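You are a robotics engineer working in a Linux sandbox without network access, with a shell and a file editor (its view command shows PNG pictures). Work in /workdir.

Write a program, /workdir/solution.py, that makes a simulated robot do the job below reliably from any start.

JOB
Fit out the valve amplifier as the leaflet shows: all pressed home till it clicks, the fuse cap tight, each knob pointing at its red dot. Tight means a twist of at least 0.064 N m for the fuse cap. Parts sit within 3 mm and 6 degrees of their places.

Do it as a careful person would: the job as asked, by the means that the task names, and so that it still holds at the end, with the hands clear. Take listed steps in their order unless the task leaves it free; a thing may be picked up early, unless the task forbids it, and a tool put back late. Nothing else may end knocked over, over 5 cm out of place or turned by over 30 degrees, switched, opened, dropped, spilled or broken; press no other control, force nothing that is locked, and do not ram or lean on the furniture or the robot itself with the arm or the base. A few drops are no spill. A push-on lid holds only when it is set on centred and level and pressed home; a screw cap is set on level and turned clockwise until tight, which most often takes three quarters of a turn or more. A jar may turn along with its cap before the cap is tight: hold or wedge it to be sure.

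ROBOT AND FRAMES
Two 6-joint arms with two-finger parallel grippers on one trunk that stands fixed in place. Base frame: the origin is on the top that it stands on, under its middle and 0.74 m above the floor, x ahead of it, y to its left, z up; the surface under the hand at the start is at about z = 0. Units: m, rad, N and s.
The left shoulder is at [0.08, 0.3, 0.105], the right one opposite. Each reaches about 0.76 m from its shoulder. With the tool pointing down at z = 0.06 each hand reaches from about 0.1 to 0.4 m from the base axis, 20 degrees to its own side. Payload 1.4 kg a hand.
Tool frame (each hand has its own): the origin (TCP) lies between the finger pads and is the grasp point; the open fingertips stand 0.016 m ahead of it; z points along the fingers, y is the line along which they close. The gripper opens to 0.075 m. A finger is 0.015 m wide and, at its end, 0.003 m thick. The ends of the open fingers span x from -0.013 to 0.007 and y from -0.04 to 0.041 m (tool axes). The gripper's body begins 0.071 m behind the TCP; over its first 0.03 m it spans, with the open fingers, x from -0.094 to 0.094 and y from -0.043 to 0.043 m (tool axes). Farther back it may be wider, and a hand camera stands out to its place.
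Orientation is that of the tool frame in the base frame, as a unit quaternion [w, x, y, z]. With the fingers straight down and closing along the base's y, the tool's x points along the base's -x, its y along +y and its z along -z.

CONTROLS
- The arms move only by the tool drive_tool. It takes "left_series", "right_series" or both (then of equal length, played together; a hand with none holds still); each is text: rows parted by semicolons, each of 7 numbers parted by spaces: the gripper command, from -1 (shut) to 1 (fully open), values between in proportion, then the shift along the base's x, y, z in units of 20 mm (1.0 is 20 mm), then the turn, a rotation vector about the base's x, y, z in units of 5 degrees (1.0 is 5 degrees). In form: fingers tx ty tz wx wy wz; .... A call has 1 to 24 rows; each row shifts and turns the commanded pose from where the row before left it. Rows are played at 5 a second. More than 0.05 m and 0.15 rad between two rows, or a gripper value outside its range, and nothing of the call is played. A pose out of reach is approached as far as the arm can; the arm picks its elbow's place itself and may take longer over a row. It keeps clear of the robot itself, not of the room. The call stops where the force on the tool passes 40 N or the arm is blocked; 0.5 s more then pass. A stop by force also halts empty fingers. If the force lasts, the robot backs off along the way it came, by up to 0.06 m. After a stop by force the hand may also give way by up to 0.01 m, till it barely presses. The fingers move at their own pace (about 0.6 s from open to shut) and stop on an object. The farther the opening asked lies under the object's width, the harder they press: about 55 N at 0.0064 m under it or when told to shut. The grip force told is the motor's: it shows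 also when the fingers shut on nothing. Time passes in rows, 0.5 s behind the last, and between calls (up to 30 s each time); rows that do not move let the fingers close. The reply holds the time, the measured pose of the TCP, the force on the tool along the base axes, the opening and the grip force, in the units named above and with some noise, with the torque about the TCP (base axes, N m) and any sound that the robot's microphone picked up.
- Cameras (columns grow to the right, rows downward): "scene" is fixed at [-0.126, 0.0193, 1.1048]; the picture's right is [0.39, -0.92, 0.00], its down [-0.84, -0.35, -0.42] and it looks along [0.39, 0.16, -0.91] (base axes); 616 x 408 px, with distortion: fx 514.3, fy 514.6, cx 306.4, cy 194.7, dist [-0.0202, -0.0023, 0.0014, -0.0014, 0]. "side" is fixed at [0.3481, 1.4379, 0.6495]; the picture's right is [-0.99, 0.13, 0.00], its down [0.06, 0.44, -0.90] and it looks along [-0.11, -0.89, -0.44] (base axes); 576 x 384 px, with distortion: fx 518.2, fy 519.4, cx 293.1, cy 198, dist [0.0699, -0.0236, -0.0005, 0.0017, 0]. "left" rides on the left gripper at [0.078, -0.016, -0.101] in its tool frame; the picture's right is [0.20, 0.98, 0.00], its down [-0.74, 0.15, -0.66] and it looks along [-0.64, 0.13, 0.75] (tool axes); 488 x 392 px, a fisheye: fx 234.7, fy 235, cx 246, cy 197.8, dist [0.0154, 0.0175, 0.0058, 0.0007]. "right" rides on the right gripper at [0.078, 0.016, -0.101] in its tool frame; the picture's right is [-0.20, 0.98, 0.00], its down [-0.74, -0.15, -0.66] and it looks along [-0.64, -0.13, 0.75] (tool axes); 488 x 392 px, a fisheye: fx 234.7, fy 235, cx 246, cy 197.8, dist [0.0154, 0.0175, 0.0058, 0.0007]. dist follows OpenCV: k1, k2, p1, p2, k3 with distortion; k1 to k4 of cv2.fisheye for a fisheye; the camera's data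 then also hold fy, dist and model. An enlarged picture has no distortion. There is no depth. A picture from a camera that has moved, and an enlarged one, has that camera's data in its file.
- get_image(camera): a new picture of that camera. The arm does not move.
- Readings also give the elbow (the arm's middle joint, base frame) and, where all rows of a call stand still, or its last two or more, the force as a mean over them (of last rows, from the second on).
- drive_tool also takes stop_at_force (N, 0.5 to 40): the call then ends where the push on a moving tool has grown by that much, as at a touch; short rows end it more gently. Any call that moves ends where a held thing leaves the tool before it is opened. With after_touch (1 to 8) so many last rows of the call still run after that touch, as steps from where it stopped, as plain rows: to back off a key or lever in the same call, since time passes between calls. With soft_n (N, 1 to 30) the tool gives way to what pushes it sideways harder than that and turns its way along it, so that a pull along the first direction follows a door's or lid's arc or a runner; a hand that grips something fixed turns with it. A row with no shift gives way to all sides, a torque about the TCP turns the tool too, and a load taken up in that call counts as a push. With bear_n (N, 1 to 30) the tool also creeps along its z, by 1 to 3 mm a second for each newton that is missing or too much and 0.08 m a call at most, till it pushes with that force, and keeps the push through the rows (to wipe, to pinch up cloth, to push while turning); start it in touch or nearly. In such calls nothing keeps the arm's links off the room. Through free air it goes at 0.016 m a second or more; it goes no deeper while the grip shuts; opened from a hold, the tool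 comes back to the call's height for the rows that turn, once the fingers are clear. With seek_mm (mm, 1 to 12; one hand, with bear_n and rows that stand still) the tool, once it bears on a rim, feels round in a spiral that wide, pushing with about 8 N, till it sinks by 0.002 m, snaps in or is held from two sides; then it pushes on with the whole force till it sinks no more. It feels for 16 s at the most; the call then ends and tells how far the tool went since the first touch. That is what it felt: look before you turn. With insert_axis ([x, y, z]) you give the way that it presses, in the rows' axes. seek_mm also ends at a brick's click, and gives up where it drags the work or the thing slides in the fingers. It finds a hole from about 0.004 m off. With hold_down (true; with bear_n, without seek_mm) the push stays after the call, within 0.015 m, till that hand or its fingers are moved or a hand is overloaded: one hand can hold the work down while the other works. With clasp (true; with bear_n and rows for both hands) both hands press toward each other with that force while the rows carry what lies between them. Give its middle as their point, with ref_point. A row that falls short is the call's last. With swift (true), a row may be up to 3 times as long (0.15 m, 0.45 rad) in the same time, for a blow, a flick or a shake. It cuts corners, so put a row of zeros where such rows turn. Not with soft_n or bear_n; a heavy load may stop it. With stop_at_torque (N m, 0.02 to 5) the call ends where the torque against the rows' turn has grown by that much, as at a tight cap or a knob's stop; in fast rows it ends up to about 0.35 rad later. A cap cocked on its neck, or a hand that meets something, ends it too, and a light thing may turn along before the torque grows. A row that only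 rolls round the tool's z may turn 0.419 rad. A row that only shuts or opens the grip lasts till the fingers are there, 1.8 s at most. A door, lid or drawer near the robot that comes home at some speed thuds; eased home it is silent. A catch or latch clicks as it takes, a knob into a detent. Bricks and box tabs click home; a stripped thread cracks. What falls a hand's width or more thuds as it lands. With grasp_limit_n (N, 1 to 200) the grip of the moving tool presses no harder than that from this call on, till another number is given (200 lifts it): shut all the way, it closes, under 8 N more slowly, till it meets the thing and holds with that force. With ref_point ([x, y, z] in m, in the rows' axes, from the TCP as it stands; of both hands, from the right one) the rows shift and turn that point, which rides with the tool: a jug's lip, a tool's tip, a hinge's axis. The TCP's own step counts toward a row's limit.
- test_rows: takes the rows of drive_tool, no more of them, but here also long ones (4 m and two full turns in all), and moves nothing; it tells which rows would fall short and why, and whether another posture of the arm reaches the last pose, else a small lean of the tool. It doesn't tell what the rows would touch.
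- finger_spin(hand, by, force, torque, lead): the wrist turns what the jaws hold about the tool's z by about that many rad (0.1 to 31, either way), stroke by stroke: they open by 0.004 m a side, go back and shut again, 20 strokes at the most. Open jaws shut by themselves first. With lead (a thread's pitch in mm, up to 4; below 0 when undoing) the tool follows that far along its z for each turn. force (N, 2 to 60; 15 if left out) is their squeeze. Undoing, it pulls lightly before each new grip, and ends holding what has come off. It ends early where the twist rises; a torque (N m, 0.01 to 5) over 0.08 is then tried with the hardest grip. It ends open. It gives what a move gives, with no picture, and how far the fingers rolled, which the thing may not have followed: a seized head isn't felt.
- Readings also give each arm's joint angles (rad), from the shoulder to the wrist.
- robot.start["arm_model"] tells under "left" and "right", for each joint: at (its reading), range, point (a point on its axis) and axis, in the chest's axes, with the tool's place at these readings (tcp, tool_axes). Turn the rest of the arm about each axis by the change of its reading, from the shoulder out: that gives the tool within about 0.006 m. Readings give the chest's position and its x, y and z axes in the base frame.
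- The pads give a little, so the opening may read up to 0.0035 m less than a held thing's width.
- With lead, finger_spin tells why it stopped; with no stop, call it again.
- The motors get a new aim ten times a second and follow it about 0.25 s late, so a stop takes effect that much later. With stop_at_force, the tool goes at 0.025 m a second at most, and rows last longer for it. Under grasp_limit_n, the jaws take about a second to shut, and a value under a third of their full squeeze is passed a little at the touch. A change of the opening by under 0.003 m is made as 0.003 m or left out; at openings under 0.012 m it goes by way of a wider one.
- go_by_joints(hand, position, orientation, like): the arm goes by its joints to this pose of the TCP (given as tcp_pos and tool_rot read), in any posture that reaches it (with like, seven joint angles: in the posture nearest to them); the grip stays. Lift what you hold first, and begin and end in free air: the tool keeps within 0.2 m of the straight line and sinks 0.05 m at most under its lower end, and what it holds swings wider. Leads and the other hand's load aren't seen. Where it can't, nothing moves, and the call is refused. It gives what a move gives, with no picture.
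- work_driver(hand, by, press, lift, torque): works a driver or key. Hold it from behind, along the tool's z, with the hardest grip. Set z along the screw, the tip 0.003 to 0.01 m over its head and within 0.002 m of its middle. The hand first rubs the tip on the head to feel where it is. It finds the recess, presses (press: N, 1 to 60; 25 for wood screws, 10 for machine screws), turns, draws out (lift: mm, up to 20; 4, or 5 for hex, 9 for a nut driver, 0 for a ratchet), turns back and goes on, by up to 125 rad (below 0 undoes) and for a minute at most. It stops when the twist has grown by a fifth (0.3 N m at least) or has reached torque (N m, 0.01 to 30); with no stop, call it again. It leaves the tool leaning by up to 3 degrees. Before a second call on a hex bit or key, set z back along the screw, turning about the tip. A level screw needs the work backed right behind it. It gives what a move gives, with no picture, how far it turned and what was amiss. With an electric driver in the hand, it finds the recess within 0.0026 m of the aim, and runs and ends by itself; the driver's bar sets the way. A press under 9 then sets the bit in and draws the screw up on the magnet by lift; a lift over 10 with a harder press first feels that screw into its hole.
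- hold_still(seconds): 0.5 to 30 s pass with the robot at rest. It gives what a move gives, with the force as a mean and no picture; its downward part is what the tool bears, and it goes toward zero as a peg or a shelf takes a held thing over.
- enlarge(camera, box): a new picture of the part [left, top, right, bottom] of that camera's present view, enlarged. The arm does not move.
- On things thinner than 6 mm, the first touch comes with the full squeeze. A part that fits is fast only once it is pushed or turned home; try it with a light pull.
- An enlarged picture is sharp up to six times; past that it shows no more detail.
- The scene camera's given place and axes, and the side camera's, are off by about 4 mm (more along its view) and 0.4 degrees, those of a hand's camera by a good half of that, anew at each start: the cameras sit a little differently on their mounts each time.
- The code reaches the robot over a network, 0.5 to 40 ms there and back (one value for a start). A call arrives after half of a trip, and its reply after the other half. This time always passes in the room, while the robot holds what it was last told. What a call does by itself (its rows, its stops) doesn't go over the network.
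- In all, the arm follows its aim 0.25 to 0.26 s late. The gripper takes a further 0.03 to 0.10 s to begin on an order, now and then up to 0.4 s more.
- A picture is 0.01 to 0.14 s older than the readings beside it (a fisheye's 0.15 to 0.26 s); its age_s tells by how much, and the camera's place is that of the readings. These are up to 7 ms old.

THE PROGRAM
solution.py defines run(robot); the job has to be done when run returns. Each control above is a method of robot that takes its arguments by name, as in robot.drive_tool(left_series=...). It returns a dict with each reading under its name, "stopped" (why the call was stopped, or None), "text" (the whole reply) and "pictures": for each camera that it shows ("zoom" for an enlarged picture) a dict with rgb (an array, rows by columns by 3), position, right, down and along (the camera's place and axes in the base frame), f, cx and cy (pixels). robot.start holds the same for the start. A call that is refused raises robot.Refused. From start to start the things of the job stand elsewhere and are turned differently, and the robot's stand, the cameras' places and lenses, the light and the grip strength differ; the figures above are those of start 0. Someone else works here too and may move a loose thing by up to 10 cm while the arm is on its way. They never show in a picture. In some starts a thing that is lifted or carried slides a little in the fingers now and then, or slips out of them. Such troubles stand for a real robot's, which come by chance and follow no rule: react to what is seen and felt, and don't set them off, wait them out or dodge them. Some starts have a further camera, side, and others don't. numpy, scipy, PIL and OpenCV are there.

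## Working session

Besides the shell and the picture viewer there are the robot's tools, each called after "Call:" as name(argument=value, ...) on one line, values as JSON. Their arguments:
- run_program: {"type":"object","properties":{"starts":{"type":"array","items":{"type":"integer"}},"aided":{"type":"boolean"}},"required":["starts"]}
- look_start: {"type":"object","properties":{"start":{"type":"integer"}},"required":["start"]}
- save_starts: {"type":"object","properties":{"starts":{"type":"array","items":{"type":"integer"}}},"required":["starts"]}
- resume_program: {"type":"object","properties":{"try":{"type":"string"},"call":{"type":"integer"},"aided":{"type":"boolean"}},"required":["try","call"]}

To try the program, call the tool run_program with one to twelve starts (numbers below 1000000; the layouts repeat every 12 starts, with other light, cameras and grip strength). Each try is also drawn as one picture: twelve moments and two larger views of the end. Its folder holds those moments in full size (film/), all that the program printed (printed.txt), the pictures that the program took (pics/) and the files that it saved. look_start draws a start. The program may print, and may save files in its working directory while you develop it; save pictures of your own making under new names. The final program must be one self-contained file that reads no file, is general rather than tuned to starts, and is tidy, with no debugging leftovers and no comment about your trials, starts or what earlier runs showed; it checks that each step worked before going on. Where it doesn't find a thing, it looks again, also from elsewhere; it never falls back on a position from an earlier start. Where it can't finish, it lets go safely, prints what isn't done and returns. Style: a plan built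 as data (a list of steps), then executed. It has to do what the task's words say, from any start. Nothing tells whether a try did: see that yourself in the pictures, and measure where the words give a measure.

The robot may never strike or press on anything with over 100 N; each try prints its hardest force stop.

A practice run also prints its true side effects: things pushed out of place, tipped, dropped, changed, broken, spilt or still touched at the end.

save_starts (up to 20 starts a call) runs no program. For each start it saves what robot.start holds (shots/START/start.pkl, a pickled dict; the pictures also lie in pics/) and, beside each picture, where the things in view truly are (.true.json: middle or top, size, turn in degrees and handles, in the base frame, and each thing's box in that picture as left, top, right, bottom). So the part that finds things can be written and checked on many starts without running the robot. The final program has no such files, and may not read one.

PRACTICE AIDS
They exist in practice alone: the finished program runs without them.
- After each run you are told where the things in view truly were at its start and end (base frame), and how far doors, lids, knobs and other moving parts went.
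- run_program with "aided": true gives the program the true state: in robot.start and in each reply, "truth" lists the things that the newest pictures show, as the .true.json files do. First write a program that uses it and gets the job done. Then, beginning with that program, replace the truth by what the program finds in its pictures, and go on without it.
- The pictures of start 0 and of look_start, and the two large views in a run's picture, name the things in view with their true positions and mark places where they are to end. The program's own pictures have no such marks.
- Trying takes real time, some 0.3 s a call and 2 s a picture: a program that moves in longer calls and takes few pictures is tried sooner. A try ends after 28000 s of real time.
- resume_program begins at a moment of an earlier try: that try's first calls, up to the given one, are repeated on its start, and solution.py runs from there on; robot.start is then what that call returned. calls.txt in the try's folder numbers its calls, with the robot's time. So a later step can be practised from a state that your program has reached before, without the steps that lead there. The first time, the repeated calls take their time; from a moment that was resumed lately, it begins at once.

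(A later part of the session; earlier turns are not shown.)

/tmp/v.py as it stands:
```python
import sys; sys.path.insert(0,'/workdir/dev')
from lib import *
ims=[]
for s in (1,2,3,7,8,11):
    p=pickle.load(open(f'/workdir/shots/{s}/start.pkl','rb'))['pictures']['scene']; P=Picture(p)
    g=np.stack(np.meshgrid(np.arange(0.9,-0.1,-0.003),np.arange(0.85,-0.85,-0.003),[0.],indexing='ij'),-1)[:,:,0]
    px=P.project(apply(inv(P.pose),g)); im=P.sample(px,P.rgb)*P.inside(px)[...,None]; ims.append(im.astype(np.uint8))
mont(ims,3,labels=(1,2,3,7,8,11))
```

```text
............................................................................................................................................................................................................................................................................................................................................................................................................................................................................................................................................................................................................................................................................................................................................................................................................................................................................................................................................................................................................................................................................................................................................................................................................................................................................................................................................................................................................................................................................................................................................................

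start 53: the program ran to its end; ended at 1537 s after 1440 calls; force stops 0; side effects: none; picture: runs/024_start53/film.png
truly, at the start (base frame, m): valve amplifier chassis middle [0.252, 0.278, 0.057], turned -90.0 degrees; ceramic fuse middle [0.256, -0.031, 0.024], turned -85.0 degrees; output valve middle [0.107, 0.595, 0.015], turned -100.0 degrees; output valve middle [0.305, 0.585, 0.052], turned -90.0 degrees; rectifier valve middle [0.245, 0.515, 0.056], turned -90.0 degrees; preamp valve middle [0.18, 0.515, 0.042], turned -90.0 degrees; valve shield middle [0.313, 0.032, 0.052], turned -85.0 degrees; preamp valve middle [0.31, 0.515, 0.042], turned -90.0 degrees; valve shield middle [0.323, -0.084, 0.052], turned -85.0 degrees; pointer knob middle [0.19, 0.022, 0.029], turned -85.0 degrees; pointer knob middle [0.194, -0.036, 0.029], turned -85.0 degrees; pointer knob middle [0.199, -0.093, 0.029], turned -85.0 degrees; fuse cap middle [0.261, -0.088, 0.033], turned -85.0 degrees; pilot lens middle [0.252, 0.027, 0.029], turned -85.0 degrees; red band t-shirt middle [0.377, -0.272, 0.037], its own corners (two of the hem, then the upper outer ends) [[0.436, -0.247, 0.001], [0.386, -0.294, 0.001], [0.271, -0.261, 0.006], [0.351, -0.232, 0.001]], the middle of its top edge [0.363, -0.254, 0.073], 17% lying open; amplifier leaflet middle [0.534, 0.087, 0.133], turned -92.0 degrees
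truly, at the end (base frame, m): valve amplifier chassis middle [0.252, 0.278, 0.057], turned -91.0 degrees; ceramic fuse middle [0.239, 0.178, 0.075], turned -166.0 degrees; output valve middle [0.301, 0.333, 0.1], turned -46.0 degrees; output valve middle [0.3, 0.277, 0.1], turned -75.0 degrees; rectifier valve middle [0.3, 0.221, 0.104], turned -152.0 degrees; preamp valve middle [0.239, 0.36, 0.09], turned -165.0 degrees; valve shield middle [0.239, 0.36, 0.09], turned -105.0 degrees; preamp valve middle [0.218, 0.41, 0.09], turned -46.0 degrees; valve shield middle [0.218, 0.41, 0.09], turned 45.0 degrees; pointer knob middle [0.2, 0.318, 0.068], turned -91.0 degrees; pointer knob middle [0.2, 0.263, 0.068], turned -90.0 degrees; pointer knob middle [0.199, 0.208, 0.068], turned -91.0 degrees; fuse cap middle [0.239, 0.178, 0.083], turned -16.0 degrees; pilot lens middle [0.199, 0.143, 0.068], turned -91.0 degrees; valve block middle [0.246, 0.551, 0.01], turned -91.0 degrees
 yaw 0.2 F [-0.35, -0.79, 7.52]
     push 10 @1420 [ 0.3 -0.9 -0.9] tilt [-1.  -0.1] yaw 0.3 F [-0.41, -0.08, 9.95]
     push 12 @1421 [ 0.3 -1.  -1.5] tilt [-1.  -0.2] yaw 0.3 F [-0.63, -0.94, 10.68]
     push 14 @1422 [ 0.2 -1.2 -2. ] tilt [-1.4 -0.2] yaw 0.5 F [-0.47, -0.97, 12.85]
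     push 16 @1423 [ 0.1 -1.7 -2.9] tilt [-1.3 -0.4] yaw 0.4 F [-0.54, 0.18, 15.43]
   !1424 drive_tool ['heard: snap']
     push 18 @1424 [-0.4 -3.  -4.4] tilt [-1.7 -0.2] yaw 0.5 F [-0.47, -2.19, 16.32]
     push 9 @1425 [ 0.3 -1.  -1.8] tilt [-0.7 -0.3] yaw 0.4 F [-0.65, -0.62, 9.14]
       fit#351 sight chassis @1433 share 0.54 n 508 step [-0.1  0.1  0.3] [ 0.   0.1 -0.1]
       fit#352 gauge knob @1433 share 0.60 n 356 step [ 0.2 -0.6  0.5] [ 0.  -0.  -1.2]
    gauge(right, knob) -> 1 [ 0.2 -0.6  0.5] [ 0.  -0.  -1.2]
   inspect([right knob cost 1.8 lean 31 on chassis]) ->  TRUE [0.9 0.2] z -1 tilt 0 yaw 0
 back_off() @1433 t 1519 cpu 152
The amplifier is fitted out.
END calls 1440 t 1537.3 cpu 152
............................................................................................................................................................................................................................................................................................................................................................................................................................................................................................................................................................................................................................................................................................................................................................................................................................................................................................................................................................................................................................................................................................................................................................................................................................................................................................................................................................................................................................................................................................................................................................

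start 54: the program ran to its end; ended at 1607 s after 1480 calls; force stops 0; side effects: none; picture: runs/024_start54/film.png
truly, at the start (base frame, m): valve amplifier chassis middle [0.245, 0.277, 0.057], turned -80.0 degrees; ceramic fuse middle [0.243, -0.035, 0.024], turned -93.0 degrees; output valve middle [0.118, 0.65, 0.015], turned 56.0 degrees; output valve middle [0.305, 0.585, 0.052], turned -90.0 degrees; rectifier valve middle [0.245, 0.515, 0.056], turned -90.0 degrees; preamp valve middle [0.18, 0.515, 0.042], turned -90.0 degrees; valve shield middle [0.308, 0.02, 0.052], turned -93.0 degrees; preamp valve middle [0.31, 0.515, 0.042], turned -90.0 degrees; valve shield middle [0.302, -0.096, 0.052], turned -93.0 degrees; pointer knob middle [0.184, 0.026, 0.029], turned -93.0 degrees; pointer knob middle [0.181, -0.032, 0.029], turned -93.0 degrees; pointer knob middle [0.179, -0.09, 0.029], turned -93.0 degrees; fuse cap middle [0.24, -0.093, 0.033], turned -93.0 degrees; pilot lens middle [0.246, 0.023, 0.029], turned -93.0 degrees; red band t-shirt middle [0.377, -0.272, 0.037], its own corners (two of the hem, then the upper outer ends) [[0.436, -0.247, 0.001], [0.386, -0.294, 0.001], [0.271, -0.261, 0.006], [0.351, -0.232, 0.001]], the middle of its top edge [0.364, -0.255, 0.073], 17% lying open; amplifier leaflet middle [0.533, 0.176, 0.133], turned -103.0 degrees
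truly, at the end (base frame, m): valve amplifier chassis middle [0.245, 0.277, 0.057], turned -80.0 degrees; ceramic fuse middle [0.25, 0.177, 0.075], turned -156.0 degrees; output valve middle [0.283, 0.341, 0.1], turned 80.0 degrees; output valve middle [0.293, 0.285, 0.101], turned 160.0 degrees; rectifier valve middle [0.302, 0.23, 0.104], turned -156.0 degrees; preamp valve middle [0.218, 0.356, 0.09], turned -95.0 degrees; valve shield middle [0.218, 0.356, 0.09], turned 10.0 degrees; valve shield middle [0.189, 0.402, 0.09], turned 54.0 degrees; pointer knob middle [0.187, 0.308, 0.068], turned -81.0 degrees; pointer knob middle [0.205, 0.2, 0.068], turned -83.0 degrees; pointer knob middle [0.196, 0.254, 0.068], turned -80.0 degrees; fuse cap middle [0.25, 0.177, 0.083], turned -95.0 degrees; pilot lens middle [0.216, 0.136, 0.068], turned -80.0 degrees; valve block middle [0.247, 0.551, 0.01], turned -91.0 degrees
0.1 F [-0.73, -1.89, 7.99]
     push 10 @1460 [-0.2 -0.8 -1. ] tilt [-1.1  0.4] yaw -0.2 F [-0.33, -1.52, 10.12]
     push 12 @1461 [-0.1 -0.9 -1.3] tilt [-1.1  0.5] yaw -0.1 F [-0.68, -1.2, 12.22]
     push 14 @1462 [-0.6 -1.2 -1.7] tilt [-1.   0.4] yaw 0.1 F [-0.47, -0.23, 14.33]
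     push 16 @1463 [-0.8 -2.1 -2.6] tilt [-1.3  0.5] yaw 0.0 F [-0.83, -1.96, 15.87]
   !1464 drive_tool ['heard: snap']
     push 18 @1464 [-1.4 -3.  -4.2] tilt [-1.4  0.5] yaw -0.0 F [-0.59, -1.65, 17.78]
     push 9 @1465 [-0.  -0.8 -1.7] tilt [-0.9  0.4] yaw -0.3 F [-0.8, -1.18, 10.69]
       fit#342 sight chassis @1473 share 0.54 n 504 step [0.1 0.  0.4] [-0.1  0.2  0. ]
       fit#343 gauge knob @1473 share 0.61 n 356 step [ 0.1 -0.3  0.3] [ 0.1 -0.1 -2.2]
    gauge(right, knob) -> 1 [ 0.1 -0.3  0.3] [ 0.1 -0.1 -2.2]
   inspect([right knob cost 1.6 lean 30 on chassis]) ->  TRUE [-1.1 -0.8] z -1 tilt 0 yaw -3
 back_off() @1473 t 1588 cpu 148
The amplifier is fitted out.
END calls 1480 t 1607.0 cpu 149
............................................................................................................................................................................................................................................................................................................................................................................................................................................................................................................................................................................................................................................................................................................................................................................................................................................................................................................................................................................................................................................................................................................................................................................................................................................................................................................................................................................................................................................................................................................................................................

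start 55: the program ran to its end; ended at 1200 s after 747 calls; force stops 0; side effects: none; picture: runs/024_start55/film.png
truly, at the start (base frame, m): valve amplifier chassis middle [0.24, 0.085, 0.057], turned 79.0 degrees; ceramic fuse middle [0.283, -0.254, 0.024], turned -87.0 degrees; output valve middle [0.161, 0.449, 0.015], turned 72.0 degrees; output valve middle [0.305, 0.385, 0.052], turned -90.0 degrees; rectifier valve middle [0.245, 0.315, 0.056], turned -90.0 degrees; preamp valve middle [0.18, 0.315, 0.042], turned -90.0 degrees; valve shield middle [0.342, -0.193, 0.052], turned -87.0 degrees; preamp valve middle [0.31, 0.315, 0.042], turned -90.0 degrees; valve shield middle [0.347, -0.309, 0.052], turned -87.0 degrees; pointer knob middle [0.218, -0.2, 0.029], turned -87.0 degrees; pointer knob middle [0.221, -0.258, 0.029], turned -87.0 degrees; pointer knob middle [0.224, -0.315, 0.029], turned -87.0 degrees; fuse cap middle [0.286, -0.312, 0.033], turned -87.0 degrees; pilot lens middle [0.28, -0.197, 0.029], turned -87.0 degrees; amplifier parts board middle [0.283, -0.254, 0.01], turned -87.0 degrees; valve block middle [0.245, 0.35, 0.01], turned -90.0 degrees
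truly, at the end (base frame, m): valve amplifier chassis middle [0.24, 0.085, 0.057], turned 79.0 degrees; ceramic fuse middle [0.283, -0.254, 0.024], turned -87.0 degrees; output valve middle [0.182, 0.039, 0.1], turned 28.0 degrees; output valve middle [0.193, 0.094, 0.1], turned -176.0 degrees; rectifier valve middle [0.204, 0.149, 0.104], turned -131.0 degrees; preamp valve middle [0.181, 0.315, 0.042], turned -91.0 degrees; valve shield middle [0.342, -0.193, 0.052], turned -87.0 degrees; preamp valve middle [0.238, 0.002, 0.09], turned -101.0 degrees; valve shield middle [0.347, -0.309, 0.052], turned -87.0 degrees; pointer knob middle [0.218, -0.2, 0.029], turned -87.0 degrees; pointer knob middle [0.221, -0.258, 0.029], turned -87.0 degrees; pointer knob middle [0.224, -0.315, 0.029], turned -87.0 degrees; fuse cap middle [0.286, -0.312, 0.033], turned -87.0 degrees; pilot lens middle [0.28, -0.197, 0.029], turned -87.0 degrees
[0.18 0.48 0.  ]) -> left
       fit#175 sight valve block @733 share 0.61 n 420 step [-0.1  0.8  1. ] [-0.  -0.6 -0. ]
    search() -> like 0.25 left at [180. 316.  20.] axis [-0.   -0.01  1.  ]
       fit#176 sight preamp valve 3 @736 share 0.50 n 536 step [ 0.5  0.  -0.1] [0.  0.1 0. ]
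    choose() -> [left preamp valve cost 12.4 lean 10 on chassis]
    choose() -> [left preamp valve cost 12.1 lean 0 on valve block]
 take([left preamp valve cost 12.1 lean 0 on valve block]) @738 t 1175 cpu 391
       fit#177 sight valve block @742 share 0.62 n 407 step [0.9 0.6 0.2] [ 0.1  0.2 -0.3]
       fit#178 sight preamp valve 3 @742 share 0.30 n 524 step [-0.6  0.1  0. ] [-0.1  0.1  0. ]
    lose(preamp valve) @742 t 1191 cpu 391
outer preamp valve: the preamp valve is not where it was
 back_off() @742 t 1191 cpu 391
Not done: outer preamp valve, inner shield, outer shield, fuse, fuse cap, tightening the fuse cap, pilot lens, left knob, middle knob, right knob
END calls 747 t 1200.4 cpu 391
............................................................................................................................................................................................................................................................................................................................................................................................................................................................................................................................................................................................................................................................................................................................................................................................................................................................................................................................................................................................................................................................................................................................................................................................................................................................................................................................................................................................................................................................................................................................................................

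start 56: the program ran to its end; ended at 610 s after 528 calls; force stops 1, the hardest at 40 N; side effects: va shield0 is still touched; picture: runs/024_start56/film.png
truly, at the start (base frame, m): valve amplifier chassis middle [0.247, 0.021, 0.057], turned -166.0 degrees; ceramic fuse middle [0.324, -0.249, 0.024], turned -88.0 degrees; output valve middle [0.198, 0.381, 0.052], turned -87.0 degrees; output valve middle [0.317, 0.387, 0.052], turned -87.0 degrees; rectifier valve middle [0.261, 0.314, 0.056], turned -87.0 degrees; preamp valve middle [0.196, 0.311, 0.042], turned -87.0 degrees; valve shield middle [0.384, -0.188, 0.052], turned -88.0 degrees; preamp valve middle [0.326, 0.317, 0.042], turned -87.0 degrees; valve shield middle [0.388, -0.304, 0.052], turned -88.0 degrees; pointer knob middle [0.26, -0.193, 0.029], turned -88.0 degrees; pointer knob middle [0.262, -0.251, 0.029], turned -88.0 degrees; pointer knob middle [0.264, -0.309, 0.029], turned -88.0 degrees; fuse cap middle [0.326, -0.306, 0.033], turned -88.0 degrees; pilot lens middle [0.322, -0.191, 0.029], turned -88.0 degrees; amplifier parts board middle [0.324, -0.249, 0.01], turned -88.0 degrees; valve block middle [0.259, 0.349, 0.01], turned -87.0 degrees
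truly, at the end (base frame, m): valve amplifier chassis middle [0.247, 0.021, 0.057], turned -166.0 degrees; output valve middle [0.259, -0.026, 0.101], turned -76.0 degrees; output valve middle [0.314, -0.012, 0.1], turned -106.0 degrees; rectifier valve middle [0.206, -0.04, 0.104], turned -91.0 degrees; preamp valve middle [0.367, 0.087, 0.09], turned 30.0 degrees; valve shield middle [0.375, 0.1, 0.181], turned -90.0 degrees; preamp valve middle [0.323, 0.055, 0.09], turned -150.0 degrees; valve shield middle [0.323, 0.055, 0.09], turned 14.0 degrees; pointer knob middle [0.26, -0.193, 0.029], turned -88.0 degrees; pointer knob middle [0.262, -0.251, 0.029], turned -88.0 degrees; pointer knob middle [0.264, -0.309, 0.029], turned -88.0 degrees; fuse cap middle [0.326, -0.306, 0.033], turned -88.0 degrees; pilot lens middle [0.322, -0.191, 0.029], turned -88.0 degrees; amplifier leaflet middle [0.551, -0.039, 0.133], turned -89.0 degrees; valve block middle [0.259, 0.349, 0.01], turned -87.0 degrees; amplifier parts board middle [0.324, -0.249, 0.01], turned -88.0 degrees
862, in carry_out
    elif step.action(self, step):
         ~~~~~~~~~~~^^^^^^^^^^^^
  File "solution.py", line 1829, in install
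    self.fit(held[0], step)
    ~~~~~~~~^^^^^^^^^^^^^^^
  File "solution.py", line 1966, in g
    r=f(self,*a,**k)
  File "solution.py", line 1789, in fit
    way = self.bring(part, [step.place])
  File "solution.py", line 1560, in bring
    self.watch(way)
    ~~~~~~~~~~^^^^^
  File "solution.py", line 1966, in g
    r=f(self,*a,**k)
  File "solution.py", line 1524, in watch
    pictures = self.pictures(arm, part)
  File "solution.py", line 1463, in pictures
    return [wide, arm.camera.close_up(wide, skin(part.kind, inv(arm.eye) @ self.bench.pose_of(part)))]
                  ~~~~~~~~~~~~~~~~~~~^^^^^^^^^^^^^^^^^^^^^^^^^^^^^^^^^^^^^^^^^^^^^^^^^^^^^^^^^^^^^^^^
  File "solution.py", line 327, in close_up
    box = [int(v) for v in (*middle - half, *middle + half)]
           ~~~^^^
ValueError: cannot convert float NaN to integer

END calls 528 t 610.0 cpu 71
............................................................................................................................................................................................................................................................................................................................................................................................................................................................................................................................................................................................................................................................................................................................................................................................................................................................................................................................................................................................................................................................................................................................................................................................................................................................................................................................................................................................................................................................................................................................................................

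start 57: the program ran to its end; ended at 1710 s after 1554 calls; force stops 0; side effects: none; picture: runs/024_start57/film.png
truly, at the start (base frame, m): valve amplifier chassis middle [0.291, -0.221, 0.057], turned -74.0 degrees; ceramic fuse middle [0.267, -0.551, 0.024], turned -110.0 degrees; output valve middle [0.125, 0.148, 0.015], turned -43.0 degrees; output valve middle [0.305, 0.085, 0.052], turned -90.0 degrees; rectifier valve middle [0.245, 0.015, 0.056], turned -90.0 degrees; preamp valve middle [0.18, 0.015, 0.042], turned -90.0 degrees; valve shield middle [0.346, -0.518, 0.052], turned -110.0 degrees; preamp valve middle [0.31, 0.015, 0.042], turned -90.0 degrees; valve shield middle [0.306, -0.627, 0.052], turned -110.0 degrees; pointer knob middle [0.229, -0.476, 0.029], turned -110.0 degrees; pointer knob middle [0.209, -0.53, 0.029], turned -110.0 degrees; pointer knob middle [0.189, -0.585, 0.029], turned -110.0 degrees; fuse cap middle [0.248, -0.606, 0.033], turned -110.0 degrees; pilot lens middle [0.287, -0.497, 0.029], turned -110.0 degrees; blue shorts middle [0.414, 0.347, 0.031], its own corners (two of the hem, then the upper outer ends) [[0.381, 0.294, 0.001], [0.481, 0.255, 0.001], [0.483, 0.431, 0.001], [0.352, 0.374, 0.002]], the middle of its top edge [0.329, 0.432, 0.001], 20% lying open; amplifier leaflet middle [0.566, -0.413, 0.133], turned -95.0 degrees
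truly, at the end (base frame, m): valve amplifier chassis middle [0.291, -0.221, 0.057], turned -74.0 degrees; ceramic fuse middle [0.308, -0.32, 0.075], turned -179.0 degrees; output valve middle [0.322, -0.154, 0.101], turned 174.0 degrees; output valve middle [0.337, -0.208, 0.1], turned -179.0 degrees; rectifier valve middle [0.353, -0.261, 0.104], turned -134.0 degrees; preamp valve middle [0.255, -0.146, 0.09], turned -149.0 degrees; valve shield middle [0.255, -0.146, 0.09], turned -89.0 degrees; preamp valve middle [0.221, -0.104, 0.09], turned -13.0 degrees; valve shield middle [0.221, -0.104, 0.09], turned 31.0 degrees; pointer knob middle [0.245, -0.25, 0.068], turned -73.0 degrees; pointer knob middle [0.23, -0.197, 0.068], turned -73.0 degrees; pointer knob middle [0.261, -0.303, 0.068], turned -73.0 degrees; fuse cap middle [0.307, -0.32, 0.083], turned -19.0 degrees; pilot lens middle [0.279, -0.365, 0.068], turned -104.0 degrees
.3] tilt [0.3 0.4] yaw -0.0 F [-0.52, 0.21, 10.64]
     push 14 @1536 [-0.   0.  -0.3] tilt [0.4 0.4] yaw 0.1 F [0.16, -0.04, 13.08]
     push 16 @1537 [-0.1 -0.  -0.5] tilt [0.3 0.3] yaw -0.4 F [0.27, -0.39, 15.2]
     push 18 @1538 [-0.1 -0.2 -0.6] tilt [0.4 0.2] yaw -0.1 F [-0.26, 0.02, 16.75]
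     push 20 @1539 [-0.1  0.5 -0.7] tilt [0.3 0.3] yaw -0.0 F [0.2, -0.03, 18.16]
   !1540 drive_tool ['heard: snap']
     push 22 @1540 [-0.5 -0.  -1.3] tilt [0.3 0.4] yaw -0.0 F [0.22, -1.2, 20.2]
     push 11 @1541 [-0.1 -0.1 -0.8] tilt [0.3 0.4] yaw -0.0 F [-0.31, -1.08, 9.15]
       fit#371 sight chassis @1549 share 0.62 n 351 step [ 0.  -0.1  0. ] [-0.2  0.1 -0.1]
       fit#372 gauge knob @1549 share 0.61 n 352 step [ 0.1  0.1 -0.1] [0.1 0.1 1.5]
    gauge(right, knob) -> 1 [ 0.1  0.1 -0.1] [0.1 0.1 1.5]
   inspect([right knob cost 1.5 lean 11 on chassis]) ->  TRUE [0.6 0.6] z -1 tilt 0 yaw 1
 back_off() @1549 t 1698 cpu 139
The amplifier is fitted out.
END calls 1554 t 1709.5 cpu 140
............................................................................................................................................................................................................................................................................................................................................................................................................................................................................................................................................................................................................................................................................................................................................................................................................................................................................................................................................................................................................................................................................................................................................................................................................................................................................................................................................................................................................................................................................................................................................................

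start 58: the program ran to its end; ended at 481 s after 387 calls; force stops 0; side effects: none; picture: runs/024_start58/film.png
truly, at the start (base frame, m): valve amplifier chassis middle [0.286, 0.32, 0.057], turned 85.0 degrees; ceramic fuse middle [0.313, -0.003, 0.024], turned -88.0 degrees; output valve middle [0.11, 0.678, 0.015], turned 9.0 degrees; output valve middle [0.311, 0.634, 0.052], turned -89.0 degrees; rectifier valve middle [0.252, 0.563, 0.056], turned -89.0 degrees; preamp valve middle [0.187, 0.562, 0.042], turned -89.0 degrees; valve shield middle [0.373, 0.058, 0.052], turned -88.0 degrees; preamp valve middle [0.317, 0.564, 0.042], turned -89.0 degrees; valve shield middle [0.378, -0.058, 0.052], turned -88.0 degrees; pointer knob middle [0.249, 0.053, 0.029], turned -88.0 degrees; pointer knob middle [0.251, -0.005, 0.029], turned -88.0 degrees; pointer knob middle [0.254, -0.063, 0.029], turned -88.0 degrees; fuse cap middle [0.316, -0.061, 0.033], turned -88.0 degrees; pilot lens middle [0.311, 0.055, 0.029], turned -88.0 degrees; red band t-shirt middle [0.377, -0.223, 0.037], its own corners (two of the hem, then the upper outer ends) [[0.436, -0.197, 0.001], [0.386, -0.244, 0.001], [0.272, -0.211, 0.006], [0.351, -0.182, 0.001]], the middle of its top edge [0.365, -0.209, 0.076], 16% lying open; amplifier leaflet middle [0.548, 0.144, 0.133], turned -84.0 degrees
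truly, at the end (base frame, m): valve amplifier chassis middle [0.286, 0.32, 0.057], turned 85.0 degrees; ceramic fuse middle [0.313, -0.003, 0.024], turned -88.0 degrees; output valve middle [0.283, 0.333, 0.071], turned 3.0 degrees; output valve middle [0.239, 0.324, 0.101], turned -80.0 degrees; rectifier valve middle [0.243, 0.38, 0.104], turned -170.0 degrees; preamp valve middle [0.187, 0.562, 0.042], turned -89.0 degrees; valve shield middle [0.373, 0.058, 0.052], turned -88.0 degrees; preamp valve middle [0.317, 0.564, 0.042], turned -89.0 degrees; valve shield middle [0.378, -0.058, 0.052], turned -88.0 degrees; pointer knob middle [0.249, 0.053, 0.029], turned -88.0 degrees; pointer knob middle [0.251, -0.005, 0.029], turned -88.0 degrees; pointer knob middle [0.254, -0.063, 0.029], turned -88.0 degrees; fuse cap middle [0.316, -0.061, 0.033], turned -88.0 degrees; pilot lens middle [0.311, 0.055, 0.029], turned -88.0 degrees
put valve: the output valve can't be reached
 back_off() @384 t 454 cpu 102
    choose() -> 
    choose() -> 
left output valve: the output valve can't be reached
 back_off() @384 t 454 cpu 104
    choose() -> 
    choose() -> 
left output valve: the output valve can't be reached
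 back_off() @384 t 454 cpu 106
    choose() -> 
    choose() -> 
left output valve: the output valve can't be reached
 back_off() @384 t 454 cpu 108
    choose() -> 
    choose() -> 
left output valve: the output valve can't be reached
 back_off() @384 t 454 cpu 110
    choose() -> 
    choose() -> 
left output valve: the output valve can't be reached
 back_off() @384 t 454 cpu 112
    choose() -> 
    choose() -> 
left output valve: the output valve can't be reached
 back_off() @384 t 454 cpu 114
Not done: left output valve, inner preamp valve, outer preamp valve, inner shield, outer shield, fuse, fuse cap, tightening the fuse cap, pilot lens, left knob, middle knob, right knob
END calls 387 t 480.9 cpu 114
............................................................................................................................................................................................................................................................................................................................................................................................................................................................................................................................................................................................................................................................................................................................................................................................................................................................................................................................................................................................................................................................................................................................................................................................................................................................................................................................................................................................................................................................................................................................................................

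start 59: the program ran to its end; ended at 1147 s after 782 calls; force stops 0; side effects: none; picture: runs/024_start59/film.png
truly, at the start (base frame, m): valve amplifier chassis middle [0.248, 0.069, 0.057], turned 3.0 degrees; ceramic fuse middle [0.25, -0.173, 0.024], turned -61.0 degrees; output valve middle [0.123, 0.43, 0.015], turned -49.0 degrees; output valve middle [0.305, 0.385, 0.052], turned -90.0 degrees; rectifier valve middle [0.245, 0.315, 0.056], turned -90.0 degrees; preamp valve middle [0.18, 0.315, 0.042], turned -90.0 degrees; valve shield middle [0.277, -0.092, 0.052], turned -61.0 degrees; preamp valve middle [0.31, 0.315, 0.042], turned -90.0 degrees; valve shield middle [0.333, -0.194, 0.052], turned -61.0 degrees; pointer knob middle [0.168, -0.152, 0.029], turned -61.0 degrees; pointer knob middle [0.196, -0.203, 0.029], turned -61.0 degrees; pointer knob middle [0.224, -0.254, 0.029], turned -61.0 degrees; fuse cap middle [0.278, -0.224, 0.033], turned -61.0 degrees; pilot lens middle [0.222, -0.122, 0.029], turned -61.0 degrees; valve block middle [0.245, 0.35, 0.01], turned -90.0 degrees; red band t-shirt middle [0.377, -0.473, 0.037], its own corners (two of the hem, then the upper outer ends) [[0.436, -0.447, 0.001], [0.386, -0.494, 0.001], [0.272, -0.461, 0.006], [0.351, -0.432, 0.001]], the middle of its top edge [0.365, -0.459, 0.076], 16% lying open
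truly, at the end (base frame, m): valve amplifier chassis middle [0.248, 0.069, 0.057], turned 3.0 degrees; output valve middle [0.191, 0.114, 0.101], turned 133.0 degrees; output valve middle [0.246, 0.117, 0.1], turned -102.0 degrees; rectifier valve middle [0.302, 0.12, 0.104], turned -148.0 degrees; preamp valve middle [0.18, 0.315, 0.042], turned -90.0 degrees; valve shield middle [0.277, -0.092, 0.052], turned -61.0 degrees; preamp valve middle [0.167, 0.05, 0.09], turned -147.0 degrees; valve shield middle [0.333, -0.194, 0.052], turned -61.0 degrees; pointer knob middle [0.168, -0.152, 0.029], turned -61.0 degrees; pointer knob middle [0.196, -0.203, 0.029], turned -61.0 degrees; pointer knob middle [0.224, -0.254, 0.029], turned -61.0 degrees; fuse cap middle [0.278, -0.224, 0.033], turned -61.0 degrees; pilot lens middle [0.222, -0.122, 0.029], turned -61.0 degrees
vantage([0.34 0.32 0.  ]) -> left
       fit#192 sight chassis @767 share 0.40 n 827 step [-1.3 -0.2 -0.1] [-0.3  0.2  0. ]
    search() -> like 0.18 left at [181. 317.  22.] axis [ 0.   -0.01  1.  ]
       fit#193 sight preamp valve 3 @770 share 0.37 n 524 step [0.1 0.7 0.6] [-0.1 -0.  -0. ]
    choose() -> [left preamp valve cost 10.4 lean 0 on chassis]
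    choose() -> [left preamp valve cost 10.9 lean 10 on valve block]
 take([left preamp valve cost 10.4 lean 0 on chassis]) @773 t 1123 cpu 392
       fit#194 sight valve block @777 share 0.52 n 407 step [0.8 0.4 0.9] [ 0.1  0.2 -0.1]
       fit#195 sight preamp valve 3 @777 share 0.28 n 524 step [ 1.  -0.  -0.2] [-0.1  0.1 -0. ]
    lose(preamp valve) @777 t 1138 cpu 393
outer preamp valve: the preamp valve is not where it was
 back_off() @777 t 1138 cpu 393
Not done: outer preamp valve, inner shield, outer shield, fuse, fuse cap, tightening the fuse cap, pilot lens, left knob, middle knob, right knob
END calls 782 t 1147.1 cpu 393
............................................................................................................................................................................................................................................................................................................................................................................................................................................................................................................................................................................................................................................................................................................................................................................................................................................................................................................................................................................................................................................................................................................................................................................................................................................................................................................................................................................................................................................................................................................................................................
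```

```bash
cd /workdir && for s in 51 58 56; do echo "== $s"; python dev/v.py runs/024_start$s | cut -c1-330 | awk '!seen[$0]++' | head -14; done
```

```text
== 51
 locate:chassis (0.44 scene) locate:board (0.41 scene) locate:block (0.23 scene) locate:leaflet (0.58 scene) 
rectifier valve@28: look_over:board 0.68 0.82 0.53 0.78 0.93 0.00 0.78 0.76 look_over:block 0.04 lose:valve 0.55 0.57 0.54 0.45 hunt:valve (0.27 left) take(l c0.8 l20) fit snap>18 g0.47 [-0. -0. 0.9] [-0.2 -0.2 -0. ]  TRUE [-0.2 0.2] z 0 tilt 0 yaw 136 P0.54 B0.34 s0.47 C0.56 w0.53
middle output valve@121: take(l c1.1 l10) fit B0.49 s0.50
   >> !152 drive_tool ['heard: thud', 'stopped in row 17 (left hand): the held thing left the tool; the commanded pose is now the measured one']
   ... 
   >> middle output valve: the left arm was stopped: stopped in row 17 (left hand): the held thing left the tool; the commanded pose is now the measured one
   ... back_off fit lose:valve 
   >> middle output valve: the output valve slipped out
   ... back_off hunt:valve (0.10 left) (0.11 left) (0.14 left) (0.09 right) (0.08 left) (0.07 right) (0.09 left) (0.12 right) C0.50 B0.45
   >> middle output valve: no free way
   ... back_off hunt:valve (0.09 left) (0.10 left) (0.15 left) (0.09 right) (0.10 left) (0.01 right) (0.08 left) (0.11 right) C0.51 B0.44 P0.50
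   ... back_off hunt:valve (0.09 left) (0.11 left) (0.14 left) (0.09 right) (0.08 left) (0.02 right) (0.08 left) (0.13 left) (0.03 right) (0.13 left) (0.10 left) (0.14 right) (0.15 left) (0.12 left) (0.06 right) (0.08 left) (0.07 left) (0.10 right) (0.11 right) (0.16 left) (0.12 left) (0.13 left) (0.09 right) (0.12 right) (0.11 
   >> middle output valve: the output valve is nowhere to be seen
   ... back_off hunt:valve (0.01 left) (0.09 left) (0.15 left) (0.08 right) (0.08 left) (0.01 right) (0.08 left) (0.13 left) (0.03 right) (0.12 left) (0.15 left) (0.15 right) (0.15 left) (0.09 left) (0.05 right) (0.09 left) (0.09 left) (0.12 right) (0.09 right) (0.16 left) (0.12 left) (0.12 left) (0.06 right) (0.15 right) (0.11 
== 58
 locate:chassis (0.42 scene) locate:board (0.38 scene) locate:block (0.20 scene) locate:leaflet (0.53 scene) 
rectifier valve@28: look_over:board 0.77 0.67 0.61 0.81 0.90 0.78 0.79 0.80 look_over:block 0.12 lose:valve 0.68 0.66 0.49 0.58 hunt:valve (0.24 left) take(l c0.7 l20) fit~~ snap>20 g0.53 [ 0. -0.2 0.5] [ 0.3 0.2 -0. ]  TRUE [0. 0.1] z -1 tilt 0 yaw 105 P0.52 B0.42 s0.51 C0.59 w0.56
middle output valve@134: take(l c3.2 l20) fit~ snap>18 g0.51 [-0.1 0.1 1.3] [1. 0.5 0. ]  TRUE [-0.1 -0.8] z -1 tilt 1 yaw -165 B0.51 s0.48 C0.62 w0.42
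left output valve@212: 
   >> choose() ->
   ... take(l c8.5 l90 table) put_down take(l c7.4 l65 valve) put_down take(l c3.3 l20) fit B0.48 s0.40 w0.42
   >> !353 drive_tool ['heard: thud', 'stopped in row 24 (left hand): the held thing left the tool; the commanded pose is now the measured one']
   ... 
   >> left output valve: the left arm was stopped: stopped in row 24 (left hand): the held thing left the tool; the commanded pose is now the measured one
   ... back_off lose:valve hunt:valve (0.14 left) (0.09 left) (0.21 right) C0.59 s0.66
   >> left output valve: the output valve can't be reached
   ... back_off 
   >> Not done: left output valve, inner preamp valve, outer preamp valve, inner shield, outer shield, fuse, fuse cap, tightening the fuse cap, pilot lens, left knob, middle knob, right knob
   >> END calls 387 t 480.9 cpu 114
== 56
 locate:chassis (0.45 scene) locate:board (0.40 scene) locate:block (0.27 scene) locate:leaflet (0.54 scene) 
rectifier valve@28: look_over:board 0.73 0.83 0.63 0.85 0.89 0.72 0.77 0.76 look_over:block 0.68 0.53 0.61 0.50 0.49 take(l c0.8 l20) fit~~~ snap>18 g0.50 [-0.2 0. 1.5] [-2.2 -1.1 -0. ]  TRUE [-1.2 2.2] z -1 tilt 3 yaw 75 P0.60 B0.44 s0.52 C0.58 w0.52
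middle output valve@127: take(l c1.8 l20) fit~ snap>18 g0.50 [0.9 0.1 1.9] [-0.9 -0.7 0. ]  TRUE [-1.2 0.7] z -1 tilt 1 yaw 90 B0.48 s0.49 C0.63 w0.30
left output valve@200: take(l c1.6 l20) fit snap>18 g0.49 [0.5 0. 1.5] [ 0.2 -0.3 -0. ]  TRUE [-1. 0.2] z -1 tilt 1 yaw 60 B0.49 s0.51 C0.62 w0.30
inner preamp valve@271: take(l c2.4 l10) fit~~ B0.53 s0.34 C0.56 w0.37
   >> !335 drive_tool ['heard: snap', 'stopped in row 2 (left hand): the force on the tool passed its limit at 40 N (the readings are from after the stop); the commanded pose is now the measured one']
   ... 0.41  TRUE [0.3 0.4] z -0 tilt 1 yaw 16 C0.60
outer preamp valve@344: take(l c2.5 l10) fit~ snap>16 g0.32 [0.1 0.2 1. ] [-0.8 -0.3 0. ]  TRUE [-0.4 -0. ] z -0 tilt 1 yaw -164 B0.66 s0.33 C0.59 w0.36
inner shield@415: take(r c3.0 l20) fit~~ snap>16 g0.65 [ 0.1 -0. 0.2] [-0.2 0.1 0. ]  TRUE [ 0. -0.6] z -1 tilt 0 yaw -180 P0.61 s0.58 C0.58 w0.57
outer shield@497: take(r c3.7 l30) fit P0.63 s0.65
   >> Traceback (most recent call last):
   ... 
   >> File "solution.py", line 2009, in run
   >> try: f(SPY)
```

```bash
cd /workdir && python dev/v.py runs/024_start51 140 160 | cut -c1-170; python dev/v.py runs/024_start58 340 358 | cut -c1-170; sed -n '146,153p' runs/024_start51/calls.txt; sed -n '348,354p' runs/024_start58/calls.txt; ls -la --time-style=full-iso runs/024_start*/printed.txt | awk '{print $7,$9}'; ls -la --time-style=full-iso runs/024_start48/ | head
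```

```text
 fit#46 sight valve block @143 share 0.53 n 427 step [-0.2 0.2 -0.1] [-0.1 0. 0.2]
 fit#47 sight output valve 1 @143 share 0.51 n 648 step [-0.1 0. 0. ] [-0. -0. 0.]
 fit(output valve, middle output valve) @151 t 184 cpu 57
 choose() -> [left output valve cost 0.6 lean 10 on chassis]
 !152 drive_tool ['heard: thud', 'stopped in row 17 (left hand): the held thing left the tool; the commanded pose is now the measured one']
middle output valve: the left arm was stopped: stopped in row 17 (left hand): the held thing left the tool; the commanded pose is now the measured one
 back_off() @152 t 188 cpu 57
 fit(output valve, middle output valve) @152 t 188 cpu 57
 choose() -> [left output valve cost 0.6 lean 10 on chassis]
 lose(output valve) @156 t 192 cpu 57
middle output valve: the output valve slipped out
 back_off() @156 t 192 cpu 57
 hunt(output valve) @160 t 197 cpu 57
 vantage([0.22 0.08 0. ]) -> left
 fit#101 sight valve block @344 share 0.49 n 826 step [-0.6 -0.8 -0.2] [0. 0.1 0.2]
 fit#102 sight output valve 0 @344 share 0.52 n 648 step [-0. -0.1 0.2] [-0. 0. 0.]
 fit(output valve, left output valve) @352 t 368 cpu 62
 choose() -> [left output valve cost 3.0 lean 10 on chassis]
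 !353 drive_tool ['heard: thud', 'stopped in row 24 (left hand): the held thing left the tool; the commanded pose is now the measured one']
left output valve: the left arm was stopped: stopped in row 24 (left hand): the held thing left the tool; the commanded pose is now the measured one
 back_off() @353 t 373 cpu 62
 lose(output valve) @355 t 375 cpu 62
 hunt(output valve) @357 t 377 cpu 62
 vantage([0.26 0.27 0. ]) -> left
146 179.2 s drive_tool
147 179.9 s drive_tool
148 181.0 s drive_tool
149 181.9 s drive_tool
150 183.2 s drive_tool
151 184.5 s drive_tool
152 188.4 s drive_tool
153 191.2 s drive_tool
348 362.9 s drive_tool
349 364.0 s drive_tool
350 364.9 s drive_tool
351 366.2 s drive_tool
352 367.5 s drive_tool
353 372.8 s drive_tool
354 373.9 s drive_tool
10:54:18.358415566 runs/024_start48/printed.txt
10:46:45.862399027 runs/024_start49/printed.txt
10:47:13.186400026 runs/024_start50/printed.txt
11:57:51.614554937 runs/024_start51/printed.txt
10:42:09.490388926 runs/024_start52/printed.txt
10:41:48.278388151 runs/024_start53/printed.txt
10:43:42.618392330 runs/024_start54/printed.txt
10:31:13.610364954 runs/024_start55/printed.txt
10:18:18.530336626 runs/024_start56/printed.txt
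10:43:15.502391339 runs/024_start57/printed.txt
10:15:20.298330111 runs/024_start58/printed.txt
10:31:19.470365168 runs/024_start59/printed.txt
total 42008
drwxr-xr-x  4 agent agent     4096 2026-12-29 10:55:01.014417125 +0000 .
drwxr-xr-x 67 agent agent     4096 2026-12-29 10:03:27.662304065 +0000 ..
-rw-r--r--  1 agent agent    41166 1970-01-01 00:00:00.000000000 +0000 calls.txt
drwxr-xr-x  2 agent agent     4096 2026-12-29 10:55:00.862417119 +0000 film
-rw-r--r--  1 agent agent  1590806 1970-01-01 00:00:00.000000000 +0000 film.png
-rw-r--r--  1 agent agent 41135869 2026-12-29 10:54:18.350415565 +0000 log.pkl
drwxr-xr-x  2 agent agent    36864 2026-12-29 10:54:10.532100416 +0000 pics
-rw-r--r--  1 agent agent    82910 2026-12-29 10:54:18.358415566 +0000 printed.txt
-rw-r--r--  1 agent agent    97705 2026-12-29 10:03:27.671869034 +0000 solution.py
```

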